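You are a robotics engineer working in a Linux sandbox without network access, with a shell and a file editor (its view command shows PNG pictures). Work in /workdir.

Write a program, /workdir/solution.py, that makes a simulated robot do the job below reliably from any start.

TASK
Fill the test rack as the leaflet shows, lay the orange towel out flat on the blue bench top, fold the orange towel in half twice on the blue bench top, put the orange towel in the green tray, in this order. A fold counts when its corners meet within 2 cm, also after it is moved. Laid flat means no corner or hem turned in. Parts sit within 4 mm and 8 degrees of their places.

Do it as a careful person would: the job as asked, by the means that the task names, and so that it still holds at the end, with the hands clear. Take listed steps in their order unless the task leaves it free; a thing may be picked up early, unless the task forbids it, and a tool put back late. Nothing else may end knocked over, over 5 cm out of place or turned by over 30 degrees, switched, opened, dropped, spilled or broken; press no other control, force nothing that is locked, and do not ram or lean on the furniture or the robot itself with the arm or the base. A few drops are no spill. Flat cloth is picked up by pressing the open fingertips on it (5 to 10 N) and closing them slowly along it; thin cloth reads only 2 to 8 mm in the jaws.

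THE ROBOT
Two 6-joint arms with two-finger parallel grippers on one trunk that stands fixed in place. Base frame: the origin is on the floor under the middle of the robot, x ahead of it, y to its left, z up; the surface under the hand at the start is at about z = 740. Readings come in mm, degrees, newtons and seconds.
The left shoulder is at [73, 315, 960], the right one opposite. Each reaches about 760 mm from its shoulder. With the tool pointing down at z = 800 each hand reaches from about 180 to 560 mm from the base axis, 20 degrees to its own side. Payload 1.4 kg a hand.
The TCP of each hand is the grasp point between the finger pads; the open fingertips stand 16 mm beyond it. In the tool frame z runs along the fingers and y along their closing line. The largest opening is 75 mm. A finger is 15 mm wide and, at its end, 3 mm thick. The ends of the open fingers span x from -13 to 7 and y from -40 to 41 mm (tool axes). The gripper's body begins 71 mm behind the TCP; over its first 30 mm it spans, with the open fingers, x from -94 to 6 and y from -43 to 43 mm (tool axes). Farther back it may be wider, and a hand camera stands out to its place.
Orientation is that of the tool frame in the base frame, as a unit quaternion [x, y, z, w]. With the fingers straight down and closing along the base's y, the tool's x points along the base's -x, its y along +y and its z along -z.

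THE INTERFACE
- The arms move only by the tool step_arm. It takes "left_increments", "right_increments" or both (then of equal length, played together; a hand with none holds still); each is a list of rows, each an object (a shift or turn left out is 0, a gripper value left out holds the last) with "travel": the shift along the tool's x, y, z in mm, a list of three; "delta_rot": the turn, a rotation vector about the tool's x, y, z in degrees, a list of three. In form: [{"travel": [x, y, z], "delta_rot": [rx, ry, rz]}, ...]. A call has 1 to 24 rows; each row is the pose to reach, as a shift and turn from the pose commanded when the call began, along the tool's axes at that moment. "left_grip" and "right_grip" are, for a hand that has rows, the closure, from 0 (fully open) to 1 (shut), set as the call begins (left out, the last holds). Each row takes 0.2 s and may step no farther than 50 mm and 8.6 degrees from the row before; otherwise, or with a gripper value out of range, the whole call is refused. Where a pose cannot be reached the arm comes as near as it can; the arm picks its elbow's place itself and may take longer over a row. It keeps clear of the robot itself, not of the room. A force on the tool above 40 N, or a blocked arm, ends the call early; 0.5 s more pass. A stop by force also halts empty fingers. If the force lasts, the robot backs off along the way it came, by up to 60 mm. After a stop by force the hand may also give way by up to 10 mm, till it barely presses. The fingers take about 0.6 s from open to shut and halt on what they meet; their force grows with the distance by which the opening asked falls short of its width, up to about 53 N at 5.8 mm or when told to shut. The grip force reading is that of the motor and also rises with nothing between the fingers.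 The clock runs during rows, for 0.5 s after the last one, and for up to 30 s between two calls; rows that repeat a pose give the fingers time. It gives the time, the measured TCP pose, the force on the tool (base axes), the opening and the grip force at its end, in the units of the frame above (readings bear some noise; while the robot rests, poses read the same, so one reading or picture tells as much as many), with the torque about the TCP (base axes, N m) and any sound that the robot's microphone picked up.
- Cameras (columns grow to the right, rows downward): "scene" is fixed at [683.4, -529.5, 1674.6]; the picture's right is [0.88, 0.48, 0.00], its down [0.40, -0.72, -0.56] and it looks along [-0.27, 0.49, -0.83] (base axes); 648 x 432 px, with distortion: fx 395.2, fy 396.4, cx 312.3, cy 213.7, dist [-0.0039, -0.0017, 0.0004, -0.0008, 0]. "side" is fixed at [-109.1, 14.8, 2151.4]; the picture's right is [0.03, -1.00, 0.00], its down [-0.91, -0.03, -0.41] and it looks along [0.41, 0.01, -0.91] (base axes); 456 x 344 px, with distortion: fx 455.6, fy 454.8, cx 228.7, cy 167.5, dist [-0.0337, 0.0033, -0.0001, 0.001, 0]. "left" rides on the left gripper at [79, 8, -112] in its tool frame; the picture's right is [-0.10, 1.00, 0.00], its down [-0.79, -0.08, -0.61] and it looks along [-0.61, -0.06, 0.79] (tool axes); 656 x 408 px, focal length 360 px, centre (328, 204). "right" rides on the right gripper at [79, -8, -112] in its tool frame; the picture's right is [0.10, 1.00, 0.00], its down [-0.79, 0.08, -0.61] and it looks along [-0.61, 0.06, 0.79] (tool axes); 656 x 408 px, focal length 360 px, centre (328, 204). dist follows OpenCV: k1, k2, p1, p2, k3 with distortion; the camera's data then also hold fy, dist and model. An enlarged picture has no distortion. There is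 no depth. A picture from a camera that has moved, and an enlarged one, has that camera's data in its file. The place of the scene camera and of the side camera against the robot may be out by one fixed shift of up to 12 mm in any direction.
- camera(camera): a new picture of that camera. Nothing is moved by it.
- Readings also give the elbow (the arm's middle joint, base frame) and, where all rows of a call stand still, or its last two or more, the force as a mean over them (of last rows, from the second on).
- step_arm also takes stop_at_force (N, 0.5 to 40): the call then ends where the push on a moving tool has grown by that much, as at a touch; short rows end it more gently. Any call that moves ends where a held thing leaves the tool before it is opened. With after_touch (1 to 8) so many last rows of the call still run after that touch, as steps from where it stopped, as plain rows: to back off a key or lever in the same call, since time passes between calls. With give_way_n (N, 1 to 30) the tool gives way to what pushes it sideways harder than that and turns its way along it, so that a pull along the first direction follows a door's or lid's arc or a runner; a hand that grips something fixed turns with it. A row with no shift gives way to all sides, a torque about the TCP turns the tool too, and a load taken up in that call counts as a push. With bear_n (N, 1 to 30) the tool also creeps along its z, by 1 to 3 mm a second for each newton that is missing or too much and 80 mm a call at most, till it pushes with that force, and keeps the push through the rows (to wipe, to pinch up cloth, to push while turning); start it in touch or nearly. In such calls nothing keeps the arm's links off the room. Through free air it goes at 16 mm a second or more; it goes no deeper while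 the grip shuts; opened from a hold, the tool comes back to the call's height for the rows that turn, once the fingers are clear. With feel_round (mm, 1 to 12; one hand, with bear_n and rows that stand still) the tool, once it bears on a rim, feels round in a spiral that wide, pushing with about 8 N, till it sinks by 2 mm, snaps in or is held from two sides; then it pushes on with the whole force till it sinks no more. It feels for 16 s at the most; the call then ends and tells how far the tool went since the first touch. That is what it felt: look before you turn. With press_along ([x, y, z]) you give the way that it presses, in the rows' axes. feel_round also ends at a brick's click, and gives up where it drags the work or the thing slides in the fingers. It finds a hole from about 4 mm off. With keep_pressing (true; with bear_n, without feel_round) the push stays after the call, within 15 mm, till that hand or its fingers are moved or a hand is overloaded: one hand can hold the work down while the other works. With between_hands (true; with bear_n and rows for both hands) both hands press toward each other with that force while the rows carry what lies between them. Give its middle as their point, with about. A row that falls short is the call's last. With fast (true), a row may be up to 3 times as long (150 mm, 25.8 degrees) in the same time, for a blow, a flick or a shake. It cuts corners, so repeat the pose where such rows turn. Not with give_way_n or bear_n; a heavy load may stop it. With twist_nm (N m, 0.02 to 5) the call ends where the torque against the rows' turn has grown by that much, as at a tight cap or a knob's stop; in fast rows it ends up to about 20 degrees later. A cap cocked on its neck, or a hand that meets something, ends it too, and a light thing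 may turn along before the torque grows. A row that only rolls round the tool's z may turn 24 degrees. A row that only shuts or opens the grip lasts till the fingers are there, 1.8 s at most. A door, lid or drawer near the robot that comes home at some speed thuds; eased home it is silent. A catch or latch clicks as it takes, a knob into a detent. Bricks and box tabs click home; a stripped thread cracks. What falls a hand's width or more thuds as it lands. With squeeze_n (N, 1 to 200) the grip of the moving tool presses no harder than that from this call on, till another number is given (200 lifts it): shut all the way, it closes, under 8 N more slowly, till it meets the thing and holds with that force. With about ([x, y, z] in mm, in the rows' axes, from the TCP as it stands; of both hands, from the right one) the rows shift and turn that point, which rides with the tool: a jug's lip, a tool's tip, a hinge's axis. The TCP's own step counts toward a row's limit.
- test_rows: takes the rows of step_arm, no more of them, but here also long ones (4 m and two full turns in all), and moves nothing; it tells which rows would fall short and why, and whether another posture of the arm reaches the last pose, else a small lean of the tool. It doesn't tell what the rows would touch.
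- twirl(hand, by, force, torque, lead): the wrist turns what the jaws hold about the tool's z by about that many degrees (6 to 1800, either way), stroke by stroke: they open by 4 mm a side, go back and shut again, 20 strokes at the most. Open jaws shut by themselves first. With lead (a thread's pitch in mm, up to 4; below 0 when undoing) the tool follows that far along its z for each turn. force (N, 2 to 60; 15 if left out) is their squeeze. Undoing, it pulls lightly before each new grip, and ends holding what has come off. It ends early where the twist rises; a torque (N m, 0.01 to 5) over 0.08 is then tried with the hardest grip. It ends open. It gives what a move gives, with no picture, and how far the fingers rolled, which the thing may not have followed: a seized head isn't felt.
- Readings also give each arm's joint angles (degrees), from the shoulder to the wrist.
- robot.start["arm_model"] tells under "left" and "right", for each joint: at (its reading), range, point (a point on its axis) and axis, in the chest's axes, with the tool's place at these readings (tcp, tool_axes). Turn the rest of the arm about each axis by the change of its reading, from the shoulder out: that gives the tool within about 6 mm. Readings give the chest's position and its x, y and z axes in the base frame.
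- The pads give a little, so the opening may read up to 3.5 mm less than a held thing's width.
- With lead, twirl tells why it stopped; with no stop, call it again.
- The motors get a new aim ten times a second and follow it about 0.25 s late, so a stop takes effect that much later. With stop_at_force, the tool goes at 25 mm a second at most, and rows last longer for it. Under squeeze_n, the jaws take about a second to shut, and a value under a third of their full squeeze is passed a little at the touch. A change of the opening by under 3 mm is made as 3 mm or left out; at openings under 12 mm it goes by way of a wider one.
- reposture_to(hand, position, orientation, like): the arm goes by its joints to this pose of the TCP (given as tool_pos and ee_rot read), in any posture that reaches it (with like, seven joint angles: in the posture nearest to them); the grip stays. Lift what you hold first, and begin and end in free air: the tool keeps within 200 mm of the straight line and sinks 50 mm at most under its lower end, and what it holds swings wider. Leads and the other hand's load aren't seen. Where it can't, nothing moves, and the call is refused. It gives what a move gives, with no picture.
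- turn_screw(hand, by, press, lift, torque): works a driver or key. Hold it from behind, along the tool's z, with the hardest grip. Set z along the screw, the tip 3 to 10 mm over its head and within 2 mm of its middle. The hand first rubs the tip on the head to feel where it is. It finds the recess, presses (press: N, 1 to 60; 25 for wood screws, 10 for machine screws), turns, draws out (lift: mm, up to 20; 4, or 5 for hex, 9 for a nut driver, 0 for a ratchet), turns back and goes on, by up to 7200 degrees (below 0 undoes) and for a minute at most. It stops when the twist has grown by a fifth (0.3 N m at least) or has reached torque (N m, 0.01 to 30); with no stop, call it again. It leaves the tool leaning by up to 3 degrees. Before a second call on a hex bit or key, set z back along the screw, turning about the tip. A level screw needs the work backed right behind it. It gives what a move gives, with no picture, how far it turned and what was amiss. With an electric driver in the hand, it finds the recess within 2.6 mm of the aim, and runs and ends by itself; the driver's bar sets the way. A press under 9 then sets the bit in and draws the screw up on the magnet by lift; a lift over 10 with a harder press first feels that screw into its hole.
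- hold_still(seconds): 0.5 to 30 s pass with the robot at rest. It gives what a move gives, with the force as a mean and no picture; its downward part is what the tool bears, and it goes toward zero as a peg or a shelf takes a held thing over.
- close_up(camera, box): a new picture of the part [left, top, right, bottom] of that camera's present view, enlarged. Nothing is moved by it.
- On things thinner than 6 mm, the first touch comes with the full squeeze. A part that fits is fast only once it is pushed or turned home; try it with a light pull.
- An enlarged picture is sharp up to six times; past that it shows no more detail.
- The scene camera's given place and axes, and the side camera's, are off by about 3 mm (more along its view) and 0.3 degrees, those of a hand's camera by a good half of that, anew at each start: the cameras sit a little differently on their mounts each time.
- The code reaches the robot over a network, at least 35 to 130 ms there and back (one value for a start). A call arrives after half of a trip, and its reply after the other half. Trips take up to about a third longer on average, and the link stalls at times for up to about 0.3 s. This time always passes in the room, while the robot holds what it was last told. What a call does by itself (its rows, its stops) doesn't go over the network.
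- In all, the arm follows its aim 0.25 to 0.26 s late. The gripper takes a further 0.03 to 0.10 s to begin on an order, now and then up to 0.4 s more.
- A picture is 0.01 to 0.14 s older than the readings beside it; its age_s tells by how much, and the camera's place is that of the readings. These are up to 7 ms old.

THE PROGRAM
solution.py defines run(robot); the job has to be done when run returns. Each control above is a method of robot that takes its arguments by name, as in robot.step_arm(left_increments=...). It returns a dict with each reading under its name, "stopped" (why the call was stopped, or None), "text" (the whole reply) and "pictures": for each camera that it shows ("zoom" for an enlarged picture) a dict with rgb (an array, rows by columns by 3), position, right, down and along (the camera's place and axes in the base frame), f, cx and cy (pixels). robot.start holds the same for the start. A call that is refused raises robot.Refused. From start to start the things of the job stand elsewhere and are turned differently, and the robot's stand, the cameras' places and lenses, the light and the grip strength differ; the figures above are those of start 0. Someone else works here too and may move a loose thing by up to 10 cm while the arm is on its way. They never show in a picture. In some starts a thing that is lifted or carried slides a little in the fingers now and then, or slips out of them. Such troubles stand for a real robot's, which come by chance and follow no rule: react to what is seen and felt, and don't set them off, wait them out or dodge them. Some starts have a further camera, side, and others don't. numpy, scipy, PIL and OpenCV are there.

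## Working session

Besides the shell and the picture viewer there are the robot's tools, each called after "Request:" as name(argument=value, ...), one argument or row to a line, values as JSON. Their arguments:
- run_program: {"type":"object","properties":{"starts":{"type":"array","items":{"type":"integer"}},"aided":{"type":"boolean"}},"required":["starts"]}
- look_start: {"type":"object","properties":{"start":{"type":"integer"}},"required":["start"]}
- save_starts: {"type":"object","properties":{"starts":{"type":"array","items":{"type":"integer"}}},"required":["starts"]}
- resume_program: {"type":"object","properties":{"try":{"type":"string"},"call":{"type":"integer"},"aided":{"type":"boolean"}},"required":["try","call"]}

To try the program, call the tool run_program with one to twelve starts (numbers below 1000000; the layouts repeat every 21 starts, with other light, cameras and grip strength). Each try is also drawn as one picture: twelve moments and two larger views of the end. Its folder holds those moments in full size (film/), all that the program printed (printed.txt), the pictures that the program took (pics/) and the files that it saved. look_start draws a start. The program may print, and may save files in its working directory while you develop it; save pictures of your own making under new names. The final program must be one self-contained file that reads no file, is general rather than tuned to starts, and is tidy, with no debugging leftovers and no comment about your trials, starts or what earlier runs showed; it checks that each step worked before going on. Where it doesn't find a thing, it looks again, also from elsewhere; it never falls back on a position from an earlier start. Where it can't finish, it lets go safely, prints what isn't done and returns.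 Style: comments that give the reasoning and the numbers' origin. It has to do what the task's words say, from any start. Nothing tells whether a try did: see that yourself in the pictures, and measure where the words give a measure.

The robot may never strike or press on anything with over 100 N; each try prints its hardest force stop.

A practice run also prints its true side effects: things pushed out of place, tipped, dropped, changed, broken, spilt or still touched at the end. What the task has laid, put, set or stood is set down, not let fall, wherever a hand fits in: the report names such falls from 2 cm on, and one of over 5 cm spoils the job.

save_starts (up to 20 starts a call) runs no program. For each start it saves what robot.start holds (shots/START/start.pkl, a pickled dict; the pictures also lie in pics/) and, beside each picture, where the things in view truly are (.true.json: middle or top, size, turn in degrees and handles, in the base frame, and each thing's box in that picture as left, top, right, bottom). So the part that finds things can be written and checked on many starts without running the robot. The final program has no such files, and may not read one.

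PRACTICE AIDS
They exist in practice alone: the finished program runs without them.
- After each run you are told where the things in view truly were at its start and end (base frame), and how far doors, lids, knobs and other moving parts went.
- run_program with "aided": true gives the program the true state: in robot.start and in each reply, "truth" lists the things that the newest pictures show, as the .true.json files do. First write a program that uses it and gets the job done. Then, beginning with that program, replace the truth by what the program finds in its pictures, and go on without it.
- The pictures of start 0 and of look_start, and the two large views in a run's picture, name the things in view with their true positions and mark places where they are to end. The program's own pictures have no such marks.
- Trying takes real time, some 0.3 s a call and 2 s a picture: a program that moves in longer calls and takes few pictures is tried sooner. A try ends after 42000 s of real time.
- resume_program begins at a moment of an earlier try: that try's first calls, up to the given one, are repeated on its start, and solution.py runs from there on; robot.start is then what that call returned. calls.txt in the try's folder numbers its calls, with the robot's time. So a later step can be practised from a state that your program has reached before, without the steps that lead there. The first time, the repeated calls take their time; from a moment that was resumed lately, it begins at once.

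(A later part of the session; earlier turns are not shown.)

Request:
run_program(
  starts=[126,127,128,129,130,131,132,133,134,135,136,137],
  aided=true,
)

```text
start 126: the program ran to its end; ended at 1372 s after 675 calls; force stops 0; side effects: none; picture: runs/034_start126/film.png
truly, at the start (base frame, mm): acidity test bottle middle [392.0, 314.0, 776.0], turned -128.0 degrees; sample vial middle [425.0, 520.0, 770.0], turned -171.0 degrees; ammonia test bottle middle [397.0, 372.0, 776.0], turned 100.0 degrees; sample vial middle [285.0, 208.0, 770.0], turned -103.0 degrees; nitrite test bottle middle [321.0, 422.0, 776.0], turned -164.0 degrees; sample vial middle [501.0, 118.0, 770.0], turned 124.0 degrees; sample cup middle [360.0, 111.0, 765.0], turned 174.0 degrees; orange towel middle [586.0, 338.0, 762.0], its own corners [[588.0, 374.0, 743.0], [654.0, 269.0, 744.0], [582.0, 231.0, 769.0], [496.0, 429.0, 743.0]], 29% lying open; blue bench top top [615.0, -10.0, 740.0], turned -90.0 degrees; green tray top [530.0, -350.0, 744.0], turned -90.0 degrees; test rack middle [345.0, -330.0, 754.0], turned -90.0 degrees
truly, at the end (base frame, mm): acidity test bottle middle [366.0, -262.0, 782.0], turned -9.0 degrees; sample vial middle [323.0, -350.0, 776.0], turned 90.0 degrees; ammonia test bottle middle [366.0, -305.0, 782.0], turned -2.0 degrees; sample vial middle [322.0, -306.0, 776.0], turned 180.0 degrees; nitrite test bottle middle [366.0, -349.0, 782.0], turned 89.0 degrees; sample vial middle [322.0, -262.0, 776.0], turned 90.0 degrees; sample cup middle [344.0, -398.0, 771.0], turned 143.0 degrees; orange towel middle [522.0, 42.0, 753.0], its own corners [[485.0, -108.0, 769.0], [428.0, 172.0, 743.0], [539.0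, 264.0, 743.0], [534.0, -92.0, 742.0]], 48% lying open; blue bench top top [615.0, -10.0, 740.0], turned -90.0 degrees; green tray top [530.0, -350.0, 744.0], turned -90.0 degrees; test rack middle [345.0, -330.0, 754.0], turned -90.0 degrees; towel tray middle [530.0, -350.0, 755.0], turned -90.0 degrees
Trying again: the towel lay beyond the left hand's reach.
Trying again: the towel has not unfolded as it hung.
Trying again: the towel has not unfolded as it hung.
Trying again: the hem that lies open ends at neither hand.
Trying again: the towel does not come to lie flat.

start 127: the program ran to its end; ended at 2446 s after 1450 calls; force stops 0; side effects: none; picture: runs/034_start127/film.png
truly, at the start (base frame, mm): acidity test bottle middle [476.0, 260.0, 776.0], turned 53.0 degrees; sample vial middle [406.0, 388.0, 770.0], turned -119.0 degrees; ammonia test bottle middle [444.0, 504.0, 776.0], turned -142.0 degrees; sample vial middle [396.0, 260.0, 770.0], turned -59.0 degrees; nitrite test bottle middle [482.0, 328.0, 776.0], turned -44.0 degrees; sample vial middle [426.0, 136.0, 770.0], turned 92.0 degrees; sample cup middle [548.0, 113.0, 765.0], turned -94.0 degrees; orange towel middle [693.0, 331.0, 762.0], its own corners [[704.0, 366.0, 743.0], [755.0, 250.0, 744.0], [684.0, 229.0, 778.0], [619.0, 435.0, 744.0]], 28% lying open; blue bench top top [715.0, -10.0, 740.0], turned -90.0 degrees; green tray top [630.0, -350.0, 744.0], turned -90.0 degrees; test rack middle [445.0, -330.0, 754.0], turned -90.0 degrees
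truly, at the end (base frame, mm): acidity test bottle middle [467.0, -262.0, 782.0], turned 67.0 degrees; sample vial middle [422.0, -350.0, 776.0], turned -180.0 degrees; ammonia test bottle middle [466.0, -305.0, 782.0], turned 112.0 degrees; sample vial middle [422.0, -306.0, 776.0], turned -90.0 degrees; nitrite test bottle middle [466.0, -349.0, 782.0], turned -149.0 degrees; sample vial middle [422.0, -262.0, 776.0], turned 0.0 degrees; sample cup middle [444.0, -398.0, 771.0], turned 144.0 degrees; orange towel middle [693.0, 331.0, 762.0], its own corners [[704.0, 366.0, 743.0], [755.0, 250.0, 744.0], [684.0, 229.0, 778.0], [619.0, 435.0, 744.0]], 28% lying open; blue bench top top [715.0, -10.0, 740.0], turned -90.0 degrees; green tray top [630.0, -350.0, 744.0], turned -90.0 degrees; test rack middle [445.0, -330.0, 754.0], turned -90.0 degrees
Giving up: the tray is not to be seen.  Not done: laying the towel flat, the first fold, the second fold, putting the towel in the tray.

start 128: the program ran to its end; ended at 1222 s after 614 calls; force stops 0; side effects: none; picture: runs/034_start128/film.png
truly, at the start (base frame, mm): acidity test bottle middle [346.0, 180.0, 776.0], turned 147.0 degrees; sample vial middle [256.0, 543.0, 770.0], turned -137.0 degrees; ammonia test bottle middle [334.0, 466.0, 776.0], turned -174.0 degrees; sample vial middle [322.0, 677.0, 770.0], turned 18.0 degrees; nitrite test bottle middle [279.0, 426.0, 776.0], turned 30.0 degrees; sample vial middle [295.0, 317.0, 770.0], turned 164.0 degrees; sample cup middle [356.0, 570.0, 765.0], turned 17.0 degrees; orange towel middle [499.0, 417.0, 762.0], its own corners [[495.0, 453.0, 743.0], [576.0, 357.0, 743.0], [509.0, 313.0, 776.0], [395.0, 492.0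, 743.0]], 28% lying open; blue bench top top [565.0, 140.0, 740.0], turned -90.0 degrees; green tray top [480.0, -200.0, 744.0], turned -90.0 degrees; test rack middle [295.0, -180.0, 754.0], turned -90.0 degrees; towel tray middle [480.0, -200.0, 755.0], turned -90.0 degrees
truly, at the end (base frame, mm): acidity test bottle middle [317.0, -112.0, 782.0], turned 148.0 degrees; sample vial middle [273.0, -156.0, 776.0], turned -180.0 degrees; ammonia test bottle middle [317.0, -155.0, 782.0], turned 81.0 degrees; sample vial middle [274.0, -200.0, 776.0], turned 0.0 degrees; nitrite test bottle middle [317.0, -200.0, 782.0], turned -75.0 degrees; sample vial middle [273.0, -112.0, 776.0], turned 91.0 degrees; sample cup middle [296.0, -249.0, 771.0], turned -88.0 degrees; orange towel middle [514.0, 211.0, 757.0], its own corners [[524.0, 391.0, 750.0], [502.0, 35.0, 758.0], [499.0, 21.0, 786.0], [503.0, 395.0, 764.0]], 31% lying open; blue bench top top [565.0, 140.0, 740.0], turned -90.0 degrees; green tray top [480.0, -200.0, 744.0], turned -90.0 degrees; test strip pack middle [280.0, -895.0, 756.0], turned -89.0 degrees; barley pellet pack middle [365.0, -895.0, 759.0], turned -89.0 degrees
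Trying again: putting the towel in the tray has not worked.
Trying again: no corner of the towel lay free.
Trying again: the towel has not unfolded as it hung.
Trying again: the hem that lies open ends at neither hand.
Trying again: the towel does not come to lie flat.
Giving up: the time is up.  Not done: laying the towel flat, the first fold, the second fold, putting the towel in the tray.

start 129: the program ran to its end; ended at 1300 s after 629 calls; force stops 0; side effects: none; picture: runs/034_start129/film.png
truly, at the start (base frame, mm): acidity test bottle middle [320.0, 118.0, 776.0], turned 98.0 degrees; sample vial middle [312.0, 366.0, 770.0], turned -126.0 degrees; ammonia test bottle middle [368.0, 273.0, 776.0], turned -117.0 degrees; sample vial middle [250.0, 183.0, 770.0], turned 18.0 degrees; nitrite test bottle middle [246.0, 306.0, 776.0], turned 120.0 degrees; sample vial middle [360.0, 526.0, 770.0], turned 39.0 degrees; sample cup middle [266.0, 545.0, 765.0], turned -128.0 degrees; orange towel middle [521.0, 330.0, 762.0], its own corners [[524.0, 367.0, 743.0], [600.0, 263.0, 743.0], [531.0, 225.0, 767.0], [423.0, 412.0, 743.0]], 28% lying open; blue bench top top [565.0, 40.0, 740.0], turned -90.0 degrees; green tray top [480.0, -300.0, 744.0], turned -90.0 degrees; test rack middle [295.0, -280.0, 754.0], turned -90.0 degrees; towel tray middle [480.0, -300.0, 755.0], turned -90.0 degrees
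truly, at the end (base frame, mm): acidity test bottle middle [318.0, -212.0, 782.0], turned 142.0 degrees; sample vial middle [272.0, -256.0, 776.0], turned 180.0 degrees; ammonia test bottle middle [316.0, -254.0, 782.0], turned 137.0 degrees; sample vial middle [272.0, -212.0, 776.0], turned 0.0 degrees; nitrite test bottle middle [316.0, -300.0, 782.0], turned 15.0 degrees; sample vial middle [272.0, -299.0, 776.0], turned 0.0 degrees; sample cup middle [294.0, -348.0, 771.0], turned 121.0 degrees; orange towel middle [497.0, 110.0, 751.0], its own corners [[477.0, 255.0, 743.0], [523.0, -57.0, 748.0], [469.0, -76.0, 746.0], [389.0, 311.0, 747.0]], 50% lying open; blue bench top top [565.0, 40.0, 740.0], turned -90.0 degrees; green tray top [480.0, -300.0, 744.0], turned -90.0 degrees; test rack middle [295.0, -280.0, 754.0], turned -90.0 degrees; towel tray middle [480.0, -300.0, 755.0], turned -90.0 degrees
Trying again: the left hand does not catch both layers.
Trying again: putting the towel in the tray has not worked.
Trying again: the towel lay beyond the left hand's reach.
Trying again: the towel has not unfolded as it hung.
Trying again: the hem that lies open ends at neither hand.
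Trying again: the towel does not come to lie flat.
Giving up: the time is up.  Not done: laying the towel flat, the first fold, the second fold, putting the towel in the tray.

start 130: the program ran to its end; ended at 1242 s after 635 calls; force stops 0; side effects: none; picture: runs/034_start130/film.png
truly, at the start (base frame, mm): acidity test bottle middle [462.0, 262.0, 776.0], turned -80.0 degrees; sample vial middle [420.0, 462.0, 770.0], turned 144.0 degrees; ammonia test bottle middle [367.0, 101.0, 776.0], turned 87.0 degrees; sample vial middle [423.0, 201.0, 770.0], turned -64.0 degrees; nitrite test bottle middle [472.0, 547.0, 776.0], turned 40.0 degrees; sample vial middle [391.0, 532.0, 770.0], turned -61.0 degrees; sample cup middle [347.0, 365.0, 765.0], turned -15.0 degrees; orange towel middle [604.0, 316.0, 761.0], its own corners [[612.0, 355.0, 743.0], [672.0, 245.0, 744.0], [606.0, 212.0, 775.0], [521.0, 414.0, 743.0]], 29% lying open; blue bench top top [665.0, 40.0, 740.0], turned -90.0 degrees; green tray top [580.0, -300.0, 744.0], turned -90.0 degrees; test rack middle [395.0, -280.0, 754.0], turned -90.0 degrees
truly, at the end (base frame, mm): acidity test bottle middle [417.0, -212.0, 782.0], turned -110.0 degrees; sample vial middle [372.0, -256.0, 776.0], turned 90.0 degrees; ammonia test bottle middle [417.0, -255.0, 782.0], turned 90.0 degrees; sample vial middle [372.0, -212.0, 776.0], turned -90.0 degrees; nitrite test bottle middle [416.0, -300.0, 782.0], turned -77.0 degrees; sample vial middle [372.0, -300.0, 776.0], turned -90.0 degrees; sample cup middle [394.0, -349.0, 771.0], turned -135.0 degrees; orange towel middle [463.0, 316.0, 762.0], its own corners [[398.0, 183.0, 743.0], [415.0, 428.0, 743.0],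 [384.0, 234.0, 762.0], [486.0, 277.0, 753.0]], 23% lying open; blue bench top top [665.0, 40.0, 740.0], turned -90.0 degrees; green tray top [580.0, -300.0, 744.0], turned -90.0 degrees; test rack middle [395.0, -280.0, 754.0], turned -90.0 degrees
Trying again: the towel lay beyond the left hand's reach.
Trying again: the hem that lies open ends at neither hand.
Trying again: the left hand has caught more than a corner.
Trying again: the hem that lies open ends at neither hand.
Trying again: the towel has not unfolded as it hung.
Trying again: the towel does not come to lie flat.

start 131: the program ran to its end; ended at 1199 s after 611 calls; force stops 0; side effects: none; picture: runs/034_start131/film.png
truly, at the start (base frame, mm): acidity test bottle middle [274.0, 206.0, 776.0], turned 4.0 degrees; sample vial middle [358.0, 500.0, 770.0], turned -143.0 degrees; ammonia test bottle middle [393.0, 420.0, 776.0], turned 23.0 degrees; sample vial middle [388.0, 197.0, 770.0], turned -143.0 degrees; nitrite test bottle middle [326.0, 398.0, 776.0], turned -82.0 degrees; sample vial middle [452.0, 145.0, 770.0], turned 159.0 degrees; sample cup middle [391.0, 123.0, 765.0], turned -116.0 degrees; orange towel middle [486.0, 238.0, 761.0], its own corners [[498.0, 267.0, 743.0], [546.0, 149.0, 743.0], [466.0, 154.0, 799.0], [413.0, 343.0, 743.0]], 31% lying open; blue bench top top [615.0, -10.0, 740.0], turned -90.0 degrees; green tray top [530.0, -350.0, 744.0], turned -90.0 degrees; test rack middle [345.0, -330.0, 754.0], turned -90.0 degrees
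truly, at the end (base frame, mm): acidity test bottle middle [366.0, -262.0, 782.0], turned -13.0 degrees; sample vial middle [322.0, -350.0, 776.0], turned 180.0 degrees; ammonia test bottle middle [366.0, -305.0, 782.0], turned -81.0 degrees; sample vial middle [323.0, -304.0, 776.0], turned 180.0 degrees; nitrite test bottle middle [367.0, -349.0, 782.0], turned 171.0 degrees; sample vial middle [322.0, -262.0, 776.0], turned 90.0 degrees; sample cup middle [344.0, -398.0, 771.0], turned 139.0 degrees; orange towel middle [352.0, 16.0, 749.0], its own corners [[383.0, 8.0, 754.0], [267.0, -203.0, 743.0], [497.0, -59.0, 745.0], [289.0, 252.0, 753.0]], 49% lying open; blue bench top top [615.0, -10.0, 740.0], turned -90.0 degrees; green tray top [530.0, -350.0, 744.0], turned -90.0 degrees; test rack middle [345.0, -330.0, 754.0], turned -90.0 degrees; towel tray middle [530.0, -350.0, 755.0], turned -90.0 degrees
Trying again: the left hand does not catch both layers.
Trying again: the second fold has not worked.
Trying again: the left hand has caught more than a corner.
Trying again: the towel does not come to lie flat.
Giving up: the time is up.  Not done: laying the towel flat, the first fold, the second fold, putting the towel in the tray.

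start 132: the program ran to its end; ended at 1392 s after 676 calls; force stops 0; side effects: none; picture: runs/034_start132/film.png
truly, at the start (base frame, mm): acidity test bottle middle [410.0, 327.0, 776.0], turned 109.0 degrees; sample vial middle [481.0, 228.0, 770.0], turned -80.0 degrees; ammonia test bottle middle [402.0, 397.0, 776.0], turned -60.0 degrees; sample vial middle [552.0, 453.0, 770.0], turned 163.0 degrees; nitrite test bottle middle [338.0, 399.0, 776.0], turned -30.0 degrees; sample vial middle [343.0, 250.0, 770.0], turned -100.0 degrees; sample cup middle [478.0, 155.0, 765.0], turned -84.0 degrees; orange towel middle [581.0, 256.0, 763.0], its own corners [[581.0, 293.0, 743.0], [652.0, 190.0, 744.0], [586.0, 150.0, 776.0], [484.0, 340.0, 743.0]], 28% lying open; blue bench top top [665.0, -10.0, 740.0], turned -90.0 degrees; green tray top [580.0, -350.0, 744.0], turned -90.0 degrees; test rack middle [395.0, -330.0, 754.0], turned -90.0 degrees
truly, at the end (base frame, mm): acidity test bottle middle [417.0, -262.0, 782.0], turned 89.0 degrees; sample vial middle [373.0, -262.0, 776.0], turned -90.0 degrees; ammonia test bottle middle [416.0, -306.0, 782.0], turned -165.0 degrees; sample vial middle [373.0, -349.0, 776.0], turned 90.0 degrees; nitrite test bottle middle [416.0, -349.0, 782.0], turned -134.0 degrees; sample vial middle [373.0, -306.0, 776.0], turned 180.0 degrees; sample cup middle [394.0, -398.0, 771.0], turned 159.0 degrees; orange towel middle [451.0, 23.0, 746.0], its own corners [[343.0, 227.0, 746.0], [320.0, -168.0, 743.0], [531.0, -148.0, 743.0], [533.0, 218.0, 743.0]], 85% lying open; blue bench top top [665.0, -10.0, 740.0], turned -90.0 degrees; green tray top [580.0, -350.0, 744.0], turned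 -90.0 degrees; test rack middle [395.0, -330.0, 754.0], turned -90.0 degrees
Trying again: the right hand has caught both flaps.
Trying again: the hem that lies open ends at neither hand.
Trying again: putting the towel in the tray has not worked.
Trying again: the towel lay beyond the left hand's reach.
Trying again: the towel has not unfolded as it hung.
Trying again: the towel does not come to lie flat.
Giving up: the time is up.  Not done: laying the towel flat, the first fold, the second fold, putting the towel in the tray.

start 133: the program ran to its end; ended at 1314 s after 646 calls; force stops 0; side effects: none; picture: runs/034_start133/film.png
truly, at the start (base frame, mm): acidity test bottle middle [392.0, 423.0, 776.0], turned -3.0 degrees; sample vial middle [344.0, 184.0, 770.0], turned -156.0 degrees; ammonia test bottle middle [473.0, 205.0, 776.0], turned -54.0 degrees; sample vial middle [558.0, 615.0, 770.0], turned -9.0 degrees; nitrite test bottle middle [386.0, 126.0, 776.0], turned -167.0 degrees; sample vial middle [523.0, 502.0, 770.0], turned 45.0 degrees; sample cup middle [355.0, 370.0, 765.0], turned 155.0 degrees; orange towel middle [573.0, 321.0, 762.0], its own corners [[575.0, 358.0, 743.0], [651.0, 258.0, 743.0], [594.0, 215.0, 750.0], [477.0, 400.0, 743.0]], 30% lying open; blue bench top top [665.0, 40.0, 740.0], turned -90.0 degrees; green tray top [580.0, -300.0, 744.0], turned -90.0 degrees; test rack middle [395.0, -280.0, 754.0], turned -90.0 degrees
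truly, at the end (base frame, mm): acidity test bottle middle [417.0, -212.0, 782.0], turned -3.0 degrees; sample vial middle [372.0, -212.0, 776.0], turned -180.0 degrees; ammonia test bottle middle [417.0, -255.0, 782.0], turned -159.0 degrees; sample vial middle [372.0, -300.0, 776.0], turned 0.0 degrees; nitrite test bottle middle [417.0, -299.0, 782.0], turned 105.0 degrees; sample vial middle [372.0, -256.0, 776.0], turned -90.0 degrees; sample cup middle [394.0, -348.0, 771.0], turned 49.0 degrees; orange towel middle [442.0, 64.0, 743.0], its own corners [[581.0, 254.0, 743.0], [513.0, -102.0, 743.0], [294.0, -121.0, 738.0], [311.0, 265.0, 745.0]], 97% lying open; blue bench top top [665.0, 40.0, 740.0], turned -90.0 degrees; green tray top [580.0, -300.0, 744.0], turned -90.0 degrees; test rack middle [395.0, -280.0, 754.0], turned -90.0 degrees
Trying again: the second fold has not worked.
Trying again: no corner of the towel lay free.
Trying again: the towel does not come to lie flat.
Giving up: the time is up.  Not done: laying the towel flat, the first fold, the second fold, putting the towel in the tray.

start 134: the program ran to its end; ended at 1151 s after 580 calls; force stops 0; side effects: none; picture: runs/034_start134/film.png
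truly, at the start (base frame, mm): acidity test bottle middle [499.0, 165.0, 776.0], turned -43.0 degrees; sample vial middle [479.0, 270.0, 770.0], turned -167.0 degrees; ammonia test bottle middle [425.0, 250.0, 776.0], turned 99.0 degrees; sample vial middle [388.0, 361.0, 770.0], turned -110.0 degrees; nitrite test bottle middle [464.0, 405.0, 776.0], turned -126.0 degrees; sample vial middle [349.0, 227.0, 770.0], turned -14.0 degrees; sample cup middle [438.0, 125.0, 765.0], turned 31.0 degrees; orange towel middle [647.0, 346.0, 761.0], its own corners [[647.0, 380.0, 743.0], [723.0, 279.0, 743.0], [654.0, 245.0, 773.0], [550.0, 420.0, 743.0]], 28% lying open; blue bench top top [665.0, 40.0, 740.0], turned -90.0 degrees; green tray top [580.0, -300.0, 744.0], turned -90.0 degrees; test rack middle [395.0, -280.0, 754.0], turned -90.0 degrees
truly, at the end (base frame, mm): acidity test bottle middle [417.0, -211.0, 782.0], turned -29.0 degrees; sample vial middle [372.0, -254.0, 776.0], turned 180.0 degrees; ammonia test bottle middle [416.0, -256.0, 782.0], turned -48.0 degrees; sample vial middle [372.0, -299.0, 776.0], turned -180.0 degrees; nitrite test bottle middle [416.0, -300.0, 782.0], turned 144.0 degrees; sample vial middle [372.0, -212.0, 776.0], turned -90.0 degrees; sample cup middle [395.0, -348.0, 771.0], turned -75.0 degrees; orange towel middle [466.0, 76.0, 745.0], its own corners [[554.0, 274.0, 756.0], [550.0, -118.0, 743.0], [338.0, -118.0, 763.0], [328.0, 265.0, 745.0]], 82% lying open; blue bench top top [665.0, 40.0, 740.0], turned -90.0 degrees; green tray top [580.0, -300.0, 744.0], turned -90.0 degrees; test rack middle [395.0, -280.0, 754.0], turned -90.0 degrees
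Trying again: the second fold has not worked.
Trying again: the left hand has caught more than a corner.
Trying again: the hem that lies open ends at neither hand.
Trying again: the towel does not come to lie flat.
Giving up: the time is up.  Not done: laying the towel flat, the first fold, the second fold, putting the towel in the tray.

start 135: the program ran to its end; ended at 1179 s after 579 calls; force stops 0; side effects: none; picture: runs/034_start135/film.png
truly, at the start (base frame, mm): acidity test bottle middle [422.0, 537.0, 776.0], turned -66.0 degrees; sample vial middle [350.0, 457.0, 770.0], turned -60.0 degrees; ammonia test bottle middle [505.0, 534.0, 776.0], turned -121.0 degrees; sample vial middle [348.0, 148.0, 770.0], turned 41.0 degrees; nitrite test bottle middle [523.0, 188.0, 776.0], turned -74.0 degrees; sample vial middle [451.0, 277.0, 770.0], turned -173.0 degrees; sample cup middle [385.0, 285.0, 765.0], turned 109.0 degrees; orange towel middle [598.0, 319.0, 761.0], its own corners [[591.0, 348.0, 742.0], [681.0, 266.0, 744.0], [616.0, 220.0, 774.0], [487.0, 381.0, 743.0]], 28% lying open; blue bench top top [665.0, 40.0, 740.0], turned -90.0 degrees; green tray top [580.0, -300.0, 744.0], turned -90.0 degrees; test rack middle [395.0, -280.0, 754.0], turned -90.0 degrees
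truly, at the end (base frame, mm): acidity test bottle middle [417.0, -212.0, 782.0], turned -52.0 degrees; sample vial middle [372.0, -300.0, 776.0], turned -90.0 degrees; ammonia test bottle middle [416.0, -255.0, 782.0], turned 59.0 degrees; sample vial middle [372.0, -211.0, 776.0], turned 0.0 degrees; nitrite test bottle middle [416.0, -300.0, 782.0], turned -179.0 degrees; sample vial middle [372.0, -255.0, 776.0], turned 90.0 degrees; sample cup middle [395.0, -348.0, 771.0], turned 2.0 degrees; orange towel middle [444.0, 66.0, 745.0], its own corners [[555.0, 261.0, 748.0], [519.0, -102.0, 743.0], [298.0, -110.0, 741.0], [363.0, 273.0, 743.0]], 84% lying open; blue bench top top [665.0, 40.0, 740.0], turned -90.0 degrees; green tray top [580.0, -300.0, 744.0], turned -90.0 degrees; test rack middle [395.0, -280.0, 754.0], turned -90.0 degrees
Trying again: the first fold has not worked.
Trying again: the hem that lies open ends at neither hand.
Trying again: the hem that lies open ends at neither hand.
Trying again: the towel does not come to lie flat.
Giving up: the time is up.  Not done: laying the towel flat, the first fold, the second fold, putting the towel in the tray.

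start 136: the program ran to its end; ended at 1267 s after 639 calls; force stops 0; side effects: none; picture: runs/034_start136/film.png
truly, at the start (base frame, mm): acidity test bottle middle [225.0, 126.0, 776.0], turned -117.0 degrees; sample vial middle [259.0, 460.0, 770.0], turned 159.0 degrees; ammonia test bottle middle [340.0, 409.0, 776.0], turned -32.0 degrees; sample vial middle [253.0, 317.0, 770.0], turned 8.0 degrees; nitrite test bottle middle [441.0, 515.0, 776.0], turned 59.0 degrees; sample vial middle [461.0, 207.0, 770.0], turned 161.0 degrees; sample cup middle [351.0, 296.0, 765.0], turned 107.0 degrees; orange towel middle [511.0, 342.0, 761.0], its own corners [[515.0, 373.0, 743.0], [585.0, 258.0, 743.0], [536.0, 230.0, 759.0], [428.0, 428.0, 743.0]], 29% lying open; blue bench top top [565.0, 40.0, 740.0], turned -90.0 degrees; green tray top [480.0, -300.0, 744.0], turned -90.0 degrees; test rack middle [295.0, -280.0, 754.0], turned -90.0 degrees; towel tray middle [480.0, -300.0, 755.0], turned -90.0 degrees
truly, at the end (base frame, mm): acidity test bottle middle [316.0, -212.0, 782.0], turned -147.0 degrees; sample vial middle [272.0, -299.0, 776.0], turned 90.0 degrees; ammonia test bottle middle [316.0, -256.0, 782.0], turned -135.0 degrees; sample vial middle [272.0, -256.0, 776.0], turned -90.0 degrees; nitrite test bottle middle [316.0, -299.0, 782.0], turned -46.0 degrees; sample vial middle [272.0, -211.0, 776.0], turned 90.0 degrees; sample cup middle [294.0, -349.0, 771.0], turned -15.0 degrees; orange towel middle [392.0, 71.0, 745.0], its own corners [[533.0, 258.0, 746.0], [449.0, -79.0, 743.0], [262.0, -121.0, 746.0], [260.0, 268.0, 743.0]], 90% lying open; blue bench top top [565.0, 40.0, 740.0], turned -90.0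 degrees; green tray top [480.0, -300.0, 744.0], turned -90.0 degrees; test rack middle [295.0, -280.0, 754.0], turned -90.0 degrees; towel tray middle [480.0, -300.0, 755.0], turned -90.0 degrees
Trying again: the towel lay beyond the left hand's reach.
Trying again: the hem that lies open ends at neither hand.
Trying again: the towel does not come to lie flat.

start 137: the program ran to its end; ended at 1315 s after 664 calls; force stops 0; side effects: none; picture: runs/034_start137/film.png
truly, at the start (base frame, mm): acidity test bottle middle [374.0, 316.0, 776.0], turned 13.0 degrees; sample vial middle [373.0, 114.0, 770.0], turned 168.0 degrees; ammonia test bottle middle [458.0, 459.0, 776.0], turned -105.0 degrees; sample vial middle [318.0, 105.0, 770.0], turned -90.0 degrees; nitrite test bottle middle [405.0, 507.0, 776.0], turned -1.0 degrees; sample vial middle [412.0, 453.0, 770.0], turned -168.0 degrees; sample cup middle [451.0, 156.0, 765.0], turned -17.0 degrees; orange towel middle [582.0, 343.0, 762.0], its own corners [[586.0, 371.0, 743.0], [564.0, 222.0, 743.0], [576.0, 238.0, 752.0], [510.0, 436.0, 743.0]], 29% lying open; blue bench top top [615.0, -10.0, 740.0], turned -90.0 degrees; green tray top [530.0, -350.0, 744.0], turned -90.0 degrees; test rack middle [345.0, -330.0, 754.0], turned -90.0 degrees
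truly, at the end (base frame, mm): acidity test bottle middle [366.0, -262.0, 782.0], turned -2.0 degrees; sample vial middle [322.0, -305.0, 776.0], turned 0.0 degrees; ammonia test bottle middle [366.0, -305.0, 782.0], turned 165.0 degrees; sample vial middle [322.0, -261.0, 776.0], turned -180.0 degrees; nitrite test bottle middle [366.0, -350.0, 782.0], turned -106.0 degrees; sample vial middle [322.0, -350.0, 776.0], turned 180.0 degrees; sample cup middle [344.0, -398.0, 771.0], turned -121.0 degrees; orange towel middle [381.0, 183.0, 752.0], its own corners [[351.0, 300.0, 743.0], [310.0, 261.0, 749.0], [315.0, 275.0, 745.0], [310.0, 267.0, 754.0]], 29% lying open; blue bench top top [615.0, -10.0, 740.0], turned -90.0 degrees; green tray top [530.0, -350.0, 744.0], turned -90.0 degrees; test rack middle [345.0, -330.0, 754.0], turned -90.0 degrees; towel tray middle [530.0, -350.0, 755.0], turned -90.0 degrees
Trying again: the vial does not go into its hole.
Trying again: the towel has not unfolded as it hung.
Trying again: the hem that lies open ends at neither hand.
Trying again: the right hand has caught more than a corner.
Trying again: the second fold has not worked.
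Trying again: the towel does not come to lie flat.
Giving up: the time is up.  Not done: laying the towel flat, the first fold, the second fold, putting the towel in the tray.
```

```bash
cd /workdir && for r in runs/034*; do echo "== $r"; grep -E "CHECKPOINT racked|STEP|OPEN|REFINE|SMOOTH|TROUBLE|RECT|GIVE|END|Trace" $r/say.txt | sed -E 's/RECT (flat) \[[^]]*\] -?[0-9]+ \[[^]]*\]/\1/; s/^\[([0-9]+) /[\1 /' | cut -c1-170; done > v/a.txt; wc v/a.txt
```

```text
  377  3880 19586 v/a.txt
```

```bash
cd /workdir && sed -E 's/\[([0-9]+) ([0-9]+)s\]/\1|\2/; s/Trying again//; s/area //; s/  +/ /g' v/a.txt | grep -v "STEP laying" | head -200
```

```text
== runs/034_start126
237|466 CHECKPOINT racked
245|478 OPEN 
308|607 flat 0.832 open 0.82 true [372 271 362 203]
308|607 SMOOTH (42, 36, 66) 
335|663 flat 0.966 open 0.95 true [373 272 394 275]
335|663 SMOOTH (22, 0, 0) 
367|730 flat 1.025 open 1.0 true [393 277 399 278]
367|730 STEP the first fold 3 0
393|787 RECT fold1 [381.3 91.7] 0 [156.3 409. ] 0.538 open 0.49 top-bottom [[-13, -1, 4], [-25, -14, 18]]
393|787 STEP the second fold 3 0
414|828 RECT fold2 [378. 187.] 0 [149. 219.] 0.279 open 0.27 stack [[9, -3, 3], [-4, 16, 6], [-3, -5, 7], [-2, -8, 27]] cyc [13 24 21 13] max 24
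418|840 STEP putting the towel in the tray 3 0
440|883 RECT tray [ 523. -337.6] 7 [157.8 220.9] 0.282 open 0.26 stack [[-3, -4, 7], [-5, 0, 12], [-5, 12, 17], [15, -7, 32]] cyc [19 29 13 4] max 29
443|890 END []
452|906 OPEN 
461|930 TROUBLE the towel lay beyond the left hand's reach
474|953 flat 0.253 open 0.24 true [ 95 58 158 140]
474|953 OPEN 
497|1008 TROUBLE the towel has not unfolded as it hung
512|1039 flat 0.38 open 0.37 true [120 42 243 107]
512|1039 OPEN 
557|1142 TROUBLE the towel has not unfolded as it hung
570|1169 flat 0.314 open 0.3 true [ 28 231 274 46]
570|1169 OPEN 
641|1315 TROUBLE the hem that lies open ends at neither hand
656|1344 flat 0.487 open 0.48 true [286 144 356 58]
656|1344 TROUBLE the towel does not come to lie flat
669|1363 TROUBLE the time is up
== runs/034_start127
271|520 CHECKPOINT racked
281|536 GIVE UP the tray is not to be seen
282|540 END ['laying the towel flat', 'the first fold', 'the second fold', 'putting the towel in the tray']
292|555 TROUBLE the tray is not to be seen
308|581 TROUBLE the tray is not to be seen
324|608 TROUBLE the tray is not to be seen
340|634 TROUBLE the tray is not to be seen
356|660 TROUBLE the tray is not to be seen
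372|686 TROUBLE the tray is not to be seen
388|712 TROUBLE the tray is not to be seen
404|738 TROUBLE the tray is not to be seen
420|764 TROUBLE the tray is not to be seen
436|790 TROUBLE the tray is not to be seen
452|816 TROUBLE the tray is not to be seen
468|842 TROUBLE the tray is not to be seen
484|868 TROUBLE the tray is not to be seen
500|895 TROUBLE the tray is not to be seen
516|921 TROUBLE the tray is not to be seen
532|947 TROUBLE the tray is not to be seen
548|973 TROUBLE the tray is not to be seen
564|999 TROUBLE the tray is not to be seen
580|1026 TROUBLE the tray is not to be seen
596|1052 TROUBLE the tray is not to be seen
612|1078 TROUBLE the tray is not to be seen
628|1104 TROUBLE the tray is not to be seen
644|1130 TROUBLE the tray is not to be seen
660|1156 TROUBLE the tray is not to be seen
676|1182 TROUBLE the tray is not to be seen
692|1208 TROUBLE the tray is not to be seen
708|1234 TROUBLE the tray is not to be seen
724|1260 TROUBLE the tray is not to be seen
740|1286 TROUBLE the tray is not to be seen
756|1312 TROUBLE the tray is not to be seen
772|1338 TROUBLE the tray is not to be seen
788|1364 TROUBLE the tray is not to be seen
804|1390 TROUBLE the tray is not to be seen
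820|1416 TROUBLE the tray is not to be seen
836|1442 TROUBLE the tray is not to be seen
852|1468 TROUBLE the tray is not to be seen
868|1495 TROUBLE the tray is not to be seen
884|1521 TROUBLE the tray is not to be seen
900|1547 TROUBLE the tray is not to be seen
916|1573 TROUBLE the tray is not to be seen
932|1599 TROUBLE the tray is not to be seen
948|1625 TROUBLE the tray is not to be seen
964|1651 TROUBLE the tray is not to be seen
980|1677 TROUBLE the tray is not to be seen
996|1704 TROUBLE the tray is not to be seen
1012|1730 TROUBLE the tray is not to be seen
1028|1756 TROUBLE the tray is not to be seen
1044|1782 TROUBLE the tray is not to be seen
1060|1808 TROUBLE the tray is not to be seen
1076|1834 TROUBLE the tray is not to be seen
1092|1860 TROUBLE the tray is not to be seen
1108|1886 TROUBLE the tray is not to be seen
1124|1913 TROUBLE the tray is not to be seen
1140|1939 TROUBLE the tray is not to be seen
1156|1965 TROUBLE the tray is not to be seen
1172|1991 TROUBLE the tray is not to be seen
1188|2018 TROUBLE the tray is not to be seen
1204|2044 TROUBLE the tray is not to be seen
1220|2070 TROUBLE the tray is not to be seen
1236|2096 TROUBLE the tray is not to be seen
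1252|2122 TROUBLE the tray is not to be seen
1268|2148 TROUBLE the tray is not to be seen
1284|2174 TROUBLE the tray is not to be seen
1300|2200 TROUBLE the tray is not to be seen
1316|2226 TROUBLE the tray is not to be seen
1332|2252 TROUBLE the tray is not to be seen
1348|2279 TROUBLE the tray is not to be seen
1364|2305 TROUBLE the tray is not to be seen
1380|2331 TROUBLE the tray is not to be seen
1396|2357 TROUBLE the tray is not to be seen
1412|2383 TROUBLE the tray is not to be seen
1428|2409 TROUBLE the tray is not to be seen
1444|2435 TROUBLE the tray is not to be seen
== runs/034_start128
298|567 CHECKPOINT racked
306|581 OPEN 
373|719 flat 0.857 open 0.84 true [369 271 371 223]
373|719 SMOOTH (42, 36, 66) 
403|787 flat 1.019 open 1.0 true [389 272 395 271]
403|787 STEP the first fold 3 16
429|846 RECT fold1 [361. 172.] 0 [159. 409.] 0.547 open 0.51 top-bottom [[-9, 9, 6], [-9, 8, 8]]
429|846 STEP the second fold 3 16
452|890 RECT fold2 [354.1 266. ] 5 [162.3 219.7] 0.298 open 0.3 stack [[16, -11, 3], [-14, 13, 3], [7, -4, 4], [-9, 3, 19]] cyc [29 11 27 11] max 39
455|901 STEP putting the towel in the tray 3 16
481|949 RECT tray [ 465. -198.] 0 [155. 233.] 0.306 open 0.27 stack [[0, -5, 7], [-5, 12, 11], [7, -5, 12], [-3, -1, 28]] cyc [ 5 14 22 7] max 22
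481|949 TROUBLE putting the towel in the tray has not worked
495|972 OPEN 
505|1003 TROUBLE no corner of the towel lay free
519|1026 flat 0.544 open 0.52 true [320 68 376 127]
519|1026 OPEN 
535|1063 TROUBLE the towel has not unfolded as it hung
548|1092 flat 0.257 open 0.26 true [216 96 64 98]
548|1092 OPEN 
591|1179 TROUBLE the hem that lies open ends at neither hand
603|1205 flat 0.307 open 0.31 true [356 31 374 25]
603|1205 TROUBLE the towel does not come to lie flat
614|1222 GIVE UP the time is up
614|1222 END ['laying the towel flat', 'the first fold', 'the second fold', 'putting the towel in the tray']
== runs/034_start129
265|535 CHECKPOINT racked
273|548 OPEN 
331|672 flat 0.968 open 0.96 true [396 263 378 268]
331|672 SMOOTH (22, 0, 0) 
362|740 flat 1.037 open 1.0 true [399 278 396 278]
362|740 STEP the first fold 6 9
388|798 RECT fold1 [363.3 95.2] 0 [156.5 407.2] 0.532 open 0.52 top-bottom [[-10, -12, 6], [29, -8, 10]]
388|798 STEP the second fold 6 9
394|815 TROUBLE the left hand does not catch both layers
408|841 STEP the second fold 6 9
430|890 RECT fold2 [362.7 171.6] 1 [164.7 198.6] 0.261 open 0.25 stack [[-3, 33, 3], [-14, 11, 9], [-8, -26, 37], [25, -19, 51]] cyc [60 33 49 24] max 60
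435|904 STEP putting the towel in the tray 6 9
459|949 RECT tray [ 464.6 -300.2] -4 [168.1 236.4] 0.317 open 0.3 stack [[-11, -1, 7], [37, 37, 7], [-8, -2, 13], [-17, -34, 13]] cyc [ 3 60 89 33] max 90
459|949 TROUBLE putting the towel in the tray has not worked
478|976 OPEN 
487|1001 TROUBLE the towel lay beyond the left hand's reach
502|1032 flat 0.213 open 0.21 true [ 93 48 97 129]
502|1032 OPEN 
535|1111 TROUBLE the towel has not unfolded as it hung
547|1136 flat 0.247 open 0.23 true [112 27 102 37]
547|1136 OPEN 
601|1250 TROUBLE the hem that lies open ends at neither hand
616|1280 flat 0.523 open 0.5 true [315 57 395 104]
616|1280 TROUBLE the towel does not come to lie flat
629|1300 GIVE UP the time is up
629|1300 END ['laying the towel flat', 'the first fold', 'the second fold', 'putting the towel in the tray']
== runs/034_start130
254|471 CHECKPOINT racked
262|485 OPEN 
320|605 flat 0.852 open 0.84 true [372 272 361 234]
320|605 SMOOTH (22, 0, 0) 
346|654 flat 1.025 open 1.0 true [394 278 397 275]
346|654 STEP the first fold 6 9
371|709 RECT fold1 [434.4 98.2] 0 [166.4 405.4] 0.575 open 0.55 top-bottom [[25, 2, 6], [27, 4, 7]]
371|709 STEP the second fold 6 9
392|751 RECT fold2 [426.7 190.5] 2 [165.2 218.3] 0.306 open 0.29 stack [[-6, -10, 3], [10, 17, 3], [-21, 0, 8], [18, -6, 8]] cyc [18 36 25 25] max 41
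395|762 STEP putting the towel in the tray 6 9
421|813 RECT tray [ 571.4 -299.5] 3 [171.6 219.5] 0.313 open 0.29 stack [[15, 13, 12], [4, -12, 13], [1, 4, 20], [-20, -5, 21]] cyc [23 16 27 25] max 40
424|819 END []
434|839 OPEN 
444|865 TROUBLE the towel lay beyond the left hand's reach
457|888 flat 0.314 open 0.3 true [230 36 126 80]
457|888 OPEN 
502|978 TROUBLE the hem that lies open ends at neither hand
517|1006 flat 0.578 open 0.55 true [357 159 389 157]
517|1006 REFINE [-1. -0. -0.]
525|1025 TROUBLE the left hand has caught more than a corner
538|1048 flat 0.564 open 0.56 true [361 155 393 160]
538|1048 OPEN 
575|1121 TROUBLE the hem that lies open ends at neither hand
588|1150 flat 0.591 open 0.57 true [380 245 348 228]
588|1150 OPEN 
605|1194 TROUBLE the towel has not unfolded as it hung
618|1219 flat 0.249 open 0.23 true [245 197 111 129]
618|1219 TROUBLE the towel does not come to lie flat
629|1234 TROUBLE the time is up
== runs/034_start131
277|524 CHECKPOINT racked
287|539 OPEN 
361|693 flat 0.989 open 0.98 true [396 273 379 268]
361|693 STEP the first fold 6 16
387|749 RECT fold1 [377.9 88.5] -1 [161.3 406.8] 0.521 open 0.5 top-bottom [[-9, -6, 8], [26, -3, 14]]
387|749 STEP the second fold 6 16
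394|767 TROUBLE the left hand does not catch both layers
408|792 STEP the second fold 6 16
433|845 RECT fold2 [378.4 174.5] -2 [157.8 232.1] 0.289 open 0.27 stack [[-4, -7, 3], [21, 28, 3], [-12, -19, 12], [-5, -1, 18]] cyc [ 6 39 58 14] max 58
436|856 TROUBLE the second fold has not worked
449|874 OPEN 
```

```bash
cd /workdir && sed -E 's/\[([0-9]+) ([0-9]+)s\]/\1|\2/; s/area //; s/  +/ /g' v/a.txt | grep -v "STEP laying\|END\|GIVE\|does not come to\|time is up" | sed -n '/start131/,$p' | tail -n +12
```

```text
449|874 OPEN 
514|1006 flat 0.507 open 0.49 true [359 33 387 54]
514|1006 REFINE [-1. -0. -0.]
520|1021 TROUBLE the left hand has caught more than a corner
533|1045 flat 0.485 open 0.48 true [360 27 380 54]
533|1045 OPEN 
598|1178 flat 0.513 open 0.49 true [241 271 374 261]
== runs/034_start132
263|501 CHECKPOINT racked
271|518 OPEN 
318|617 TROUBLE the right hand has caught both flaps
334|651 flat 0.563 open 0.54 true [346 165 326 252]
334|651 OPEN 
368|722 TROUBLE the hem that lies open ends at neither hand
386|763 flat 0.737 open 0.71 true [357 152 396 196]
386|763 REFINE [-1. -0. -0.]
422|851 flat 1.008 open 0.99 true [394 273 390 272]
422|851 STEP the first fold 6 9
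448|911 RECT fold1 [427.5 98.2] 0 [168. 405.] 0.567 open 0.55 top-bottom [[27, 2, 8], [25, 3, 11]]
448|911 STEP the second fold 6 9
470|959 RECT fold2 [422.2 190.9] 3 [165.6 222.7] 0.31 open 0.31 stack [[-7, -9, 3], [9, 15, 3], [18, -7, 8], [-21, 0, 9]] cyc [17 34 24 26] max 41
473|969 STEP putting the towel in the tray 6 9
498|1018 RECT tray [ 568.2 -342.5] 3 [168.5 228.8] 0.306 open 0.29 stack [[14, 13, 11], [6, -9, 13], [-11, -2, 22], [-9, 0, 28]] cyc [ 2 27 24 19] max 31
498|1018 TROUBLE putting the towel in the tray has not worked
511|1040 OPEN 
520|1063 TROUBLE the towel lay beyond the left hand's reach
533|1085 flat 0.336 open 0.33 true [224 42 248 31]
533|1085 OPEN 
554|1132 TROUBLE the towel has not unfolded as it hung
566|1155 flat 0.366 open 0.36 true [281 32 266 64]
566|1155 OPEN 
658|1355 flat 0.864 open 0.85 true [395 211 366 190]
== runs/034_start133
260|504 CHECKPOINT racked
268|518 OPEN 
330|643 flat 0.923 open 0.92 true [392 274 325 240]
330|643 SMOOTH (42, 36, 66) 
359|707 flat 0.967 open 0.96 true [391 271 347 252]
359|707 SMOOTH (42, 36, 66) 
385|760 flat 0.971 open 0.97 true [391 272 354 251]
385|760 REFINE [1. 0. 0.]
415|829 flat 0.986 open 0.96 true [380 256 396 273]
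415|829 SMOOTH (22, 0, 0) 
442|884 flat 1.024 open 1.0 true [397 275 397 279]
442|884 STEP the first fold 6 9
467|944 RECT fold1 [420. 95.] 0 [157. 415.] 0.535 open 0.53 top-bottom [[-9, -12, 4], [33, -8, 12]]
467|944 STEP the second fold 6 9
489|991 RECT fold2 [409. 191.] 0 [155. 235.] 0.303 open 0.29 stack [[1, -6, 3], [20, 27, 3], [-7, -18, 7], [-14, -3, 10]] cyc [15 45 52 14] max 52
492|1002 TROUBLE the second fold has not worked
505|1024 OPEN 
557|1138 TROUBLE no corner of the towel lay free
569|1158 flat 0.33 open 0.32 true [ 60 137 86 150]
569|1158 OPEN 
633|1295 flat 0.987 open 0.97 true [362 219 386 270]
== runs/034_start134
259|502 CHECKPOINT racked
267|515 OPEN 
328|637 flat 0.99 open 0.98 true [397 272 382 262]
328|637 STEP the first fold 3 0
353|692 RECT fold1 [435.4 89. ] 0 [156.4 411.5] 0.521 open 0.5 top-bottom [[-8, -8, 9], [5, -4, 10]]
353|692 STEP the second fold 3 0
375|739 RECT fold2 [432. 187.] 0 [145. 227.] 0.263 open 0.27 stack [[1, -3, 3], [-6, -14, 12], [7, 25, 19], [-1, -6, 21]] cyc [ 4 33 42 13] max 42
378|749 TROUBLE the second fold has not worked
391|771 OPEN 
451|892 flat 0.438 open 0.42 true [358 31 290 100]
451|892 REFINE [-1. -0. -0.]
457|906 TROUBLE the left hand has caught more than a corner
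472|932 flat 0.439 open 0.42 true [354 31 288 98]
472|932 OPEN 
521|1035 TROUBLE the hem that lies open ends at neither hand
537|1067 flat 0.601 open 0.58 true [371 164 372 236]
537|1067 REFINE [-1. -0. -0.]
567|1132 flat 0.866 open 0.82 true [392 212 383 226]
== runs/034_start135
243|482 CHECKPOINT racked
251|498 OPEN 
309|623 flat 0.801 open 0.86 true [372 271 343 272]
309|623 SMOOTH (42, 36, 66) 
337|682 flat 0.967 open 1.0 true [387 276 393 273]
337|682 SMOOTH (22, 0, 0) 
364|738 flat 0.968 open 1.0 true [398 278 398 278]
364|738 STEP the first fold 3 16
389|794 RECT fold1 [442. 85.] 0 [137. 387.] 0.443 open 0.51 top-bottom [[-10, 3, 4], [18, 5, 7]]
389|794 TROUBLE the first fold has not worked
402|813 OPEN 
434|884 TROUBLE the hem that lies open ends at neither hand
449|914 flat 0.553 open 0.55 true [372 219 346 261]
449|914 OPEN 
485|990 TROUBLE the hem that lies open ends at neither hand
501|1022 flat 0.376 open 0.37 true [374 225 180 162]
501|1022 OPEN 
565|1155 flat 0.793 open 0.84 true [364 221 388 192]
== runs/034_start136
291|566 CHECKPOINT racked
299|579 OPEN 
356|694 flat 0.905 open 0.89 true [391 243 378 273]
356|694 SMOOTH (22, 0, 0) 
386|757 flat 1.033 open 1.0 true [398 277 396 277]
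386|757 STEP the first fold 6 16
411|812 RECT fold1 [364.3 92.9] 0 [154.6 415.1] 0.546 open 0.53 top-bottom [[26, 15, 2], [7, 19, 8]]
411|812 STEP the second fold 6 16
433|859 RECT fold2 [361.9 174.7] -1 [152.7 221.9] 0.292 open 0.29 stack [[-9, -2, 3], [15, 10, 5], [3, 4, 17], [-8, -13, 20]] cyc [11 21 13 28] max 34
436|870 STEP putting the towel in the tray 6 16
466|926 RECT tray [ 472. -300.] 0 [169. 225.] 0.317 open 0.28 stack [[-16, 8, 7], [16, 13, 13], [4, -2, 18], [-4, -18, 24]] cyc [29 18 20 33] max 38
482|952 OPEN 
490|976 TROUBLE the towel lay beyond the left hand's reach
503|1002 flat 0.216 open 0.21 true [158 82 65 48]
503|1002 OPEN 
541|1078 TROUBLE the hem that lies open ends at neither hand
555|1105 flat 0.588 open 0.57 true [254 263 381 182]
555|1105 REFINE [-1. -0. -0.]
587|1172 flat 0.855 open 0.84 true [344 191 373 269]
587|1172 REFINE [-1. -0. -0.]
618|1237 flat 0.926 open 0.9 true [347 191 389 273]
== runs/034_start137
178|327 TROUBLE the vial does not go into its hole
303|576 CHECKPOINT racked
311|593 OPEN 
352|687 TROUBLE the towel has not unfolded as it hung
365|712 flat 0.332 open 0.32 true [236 26 186 51]
365|712 OPEN 
437|858 TROUBLE the hem that lies open ends at neither hand
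452|889 flat 0.562 open 0.54 true [371 190 349 66]
452|889 REFINE [-1. -0. -0.]
464|919 TROUBLE the right hand has caught more than a corner
479|950 flat 0.54 open 0.52 true [368 192 342 62]
479|950 OPEN 
559|1114 flat 0.993 open 1.0 true [391 272 399 275]
559|1114 SMOOTH (42, 36, 66) 
587|1169 flat 1.024 open 1.0 true [394 273 394 274]
587|1169 STEP the first fold 3 0
613|1224 RECT fold1 [380.3 88.8] 1 [158.9 413.4] 0.53 open 0.52 top-bottom [[29, -11, 9], [-6, -12, 4]]
613|1224 STEP the second fold 3 0
634|1267 RECT fold2 [384. 185.] 0 [157. 227.] 0.281 open 0.29 stack [[29, 24, 3], [-6, 0, 5], [-11, -14, 9], [-11, -8, 14]] cyc [56 14 9 52] max 57
638|1279 TROUBLE the second fold has not worked
```

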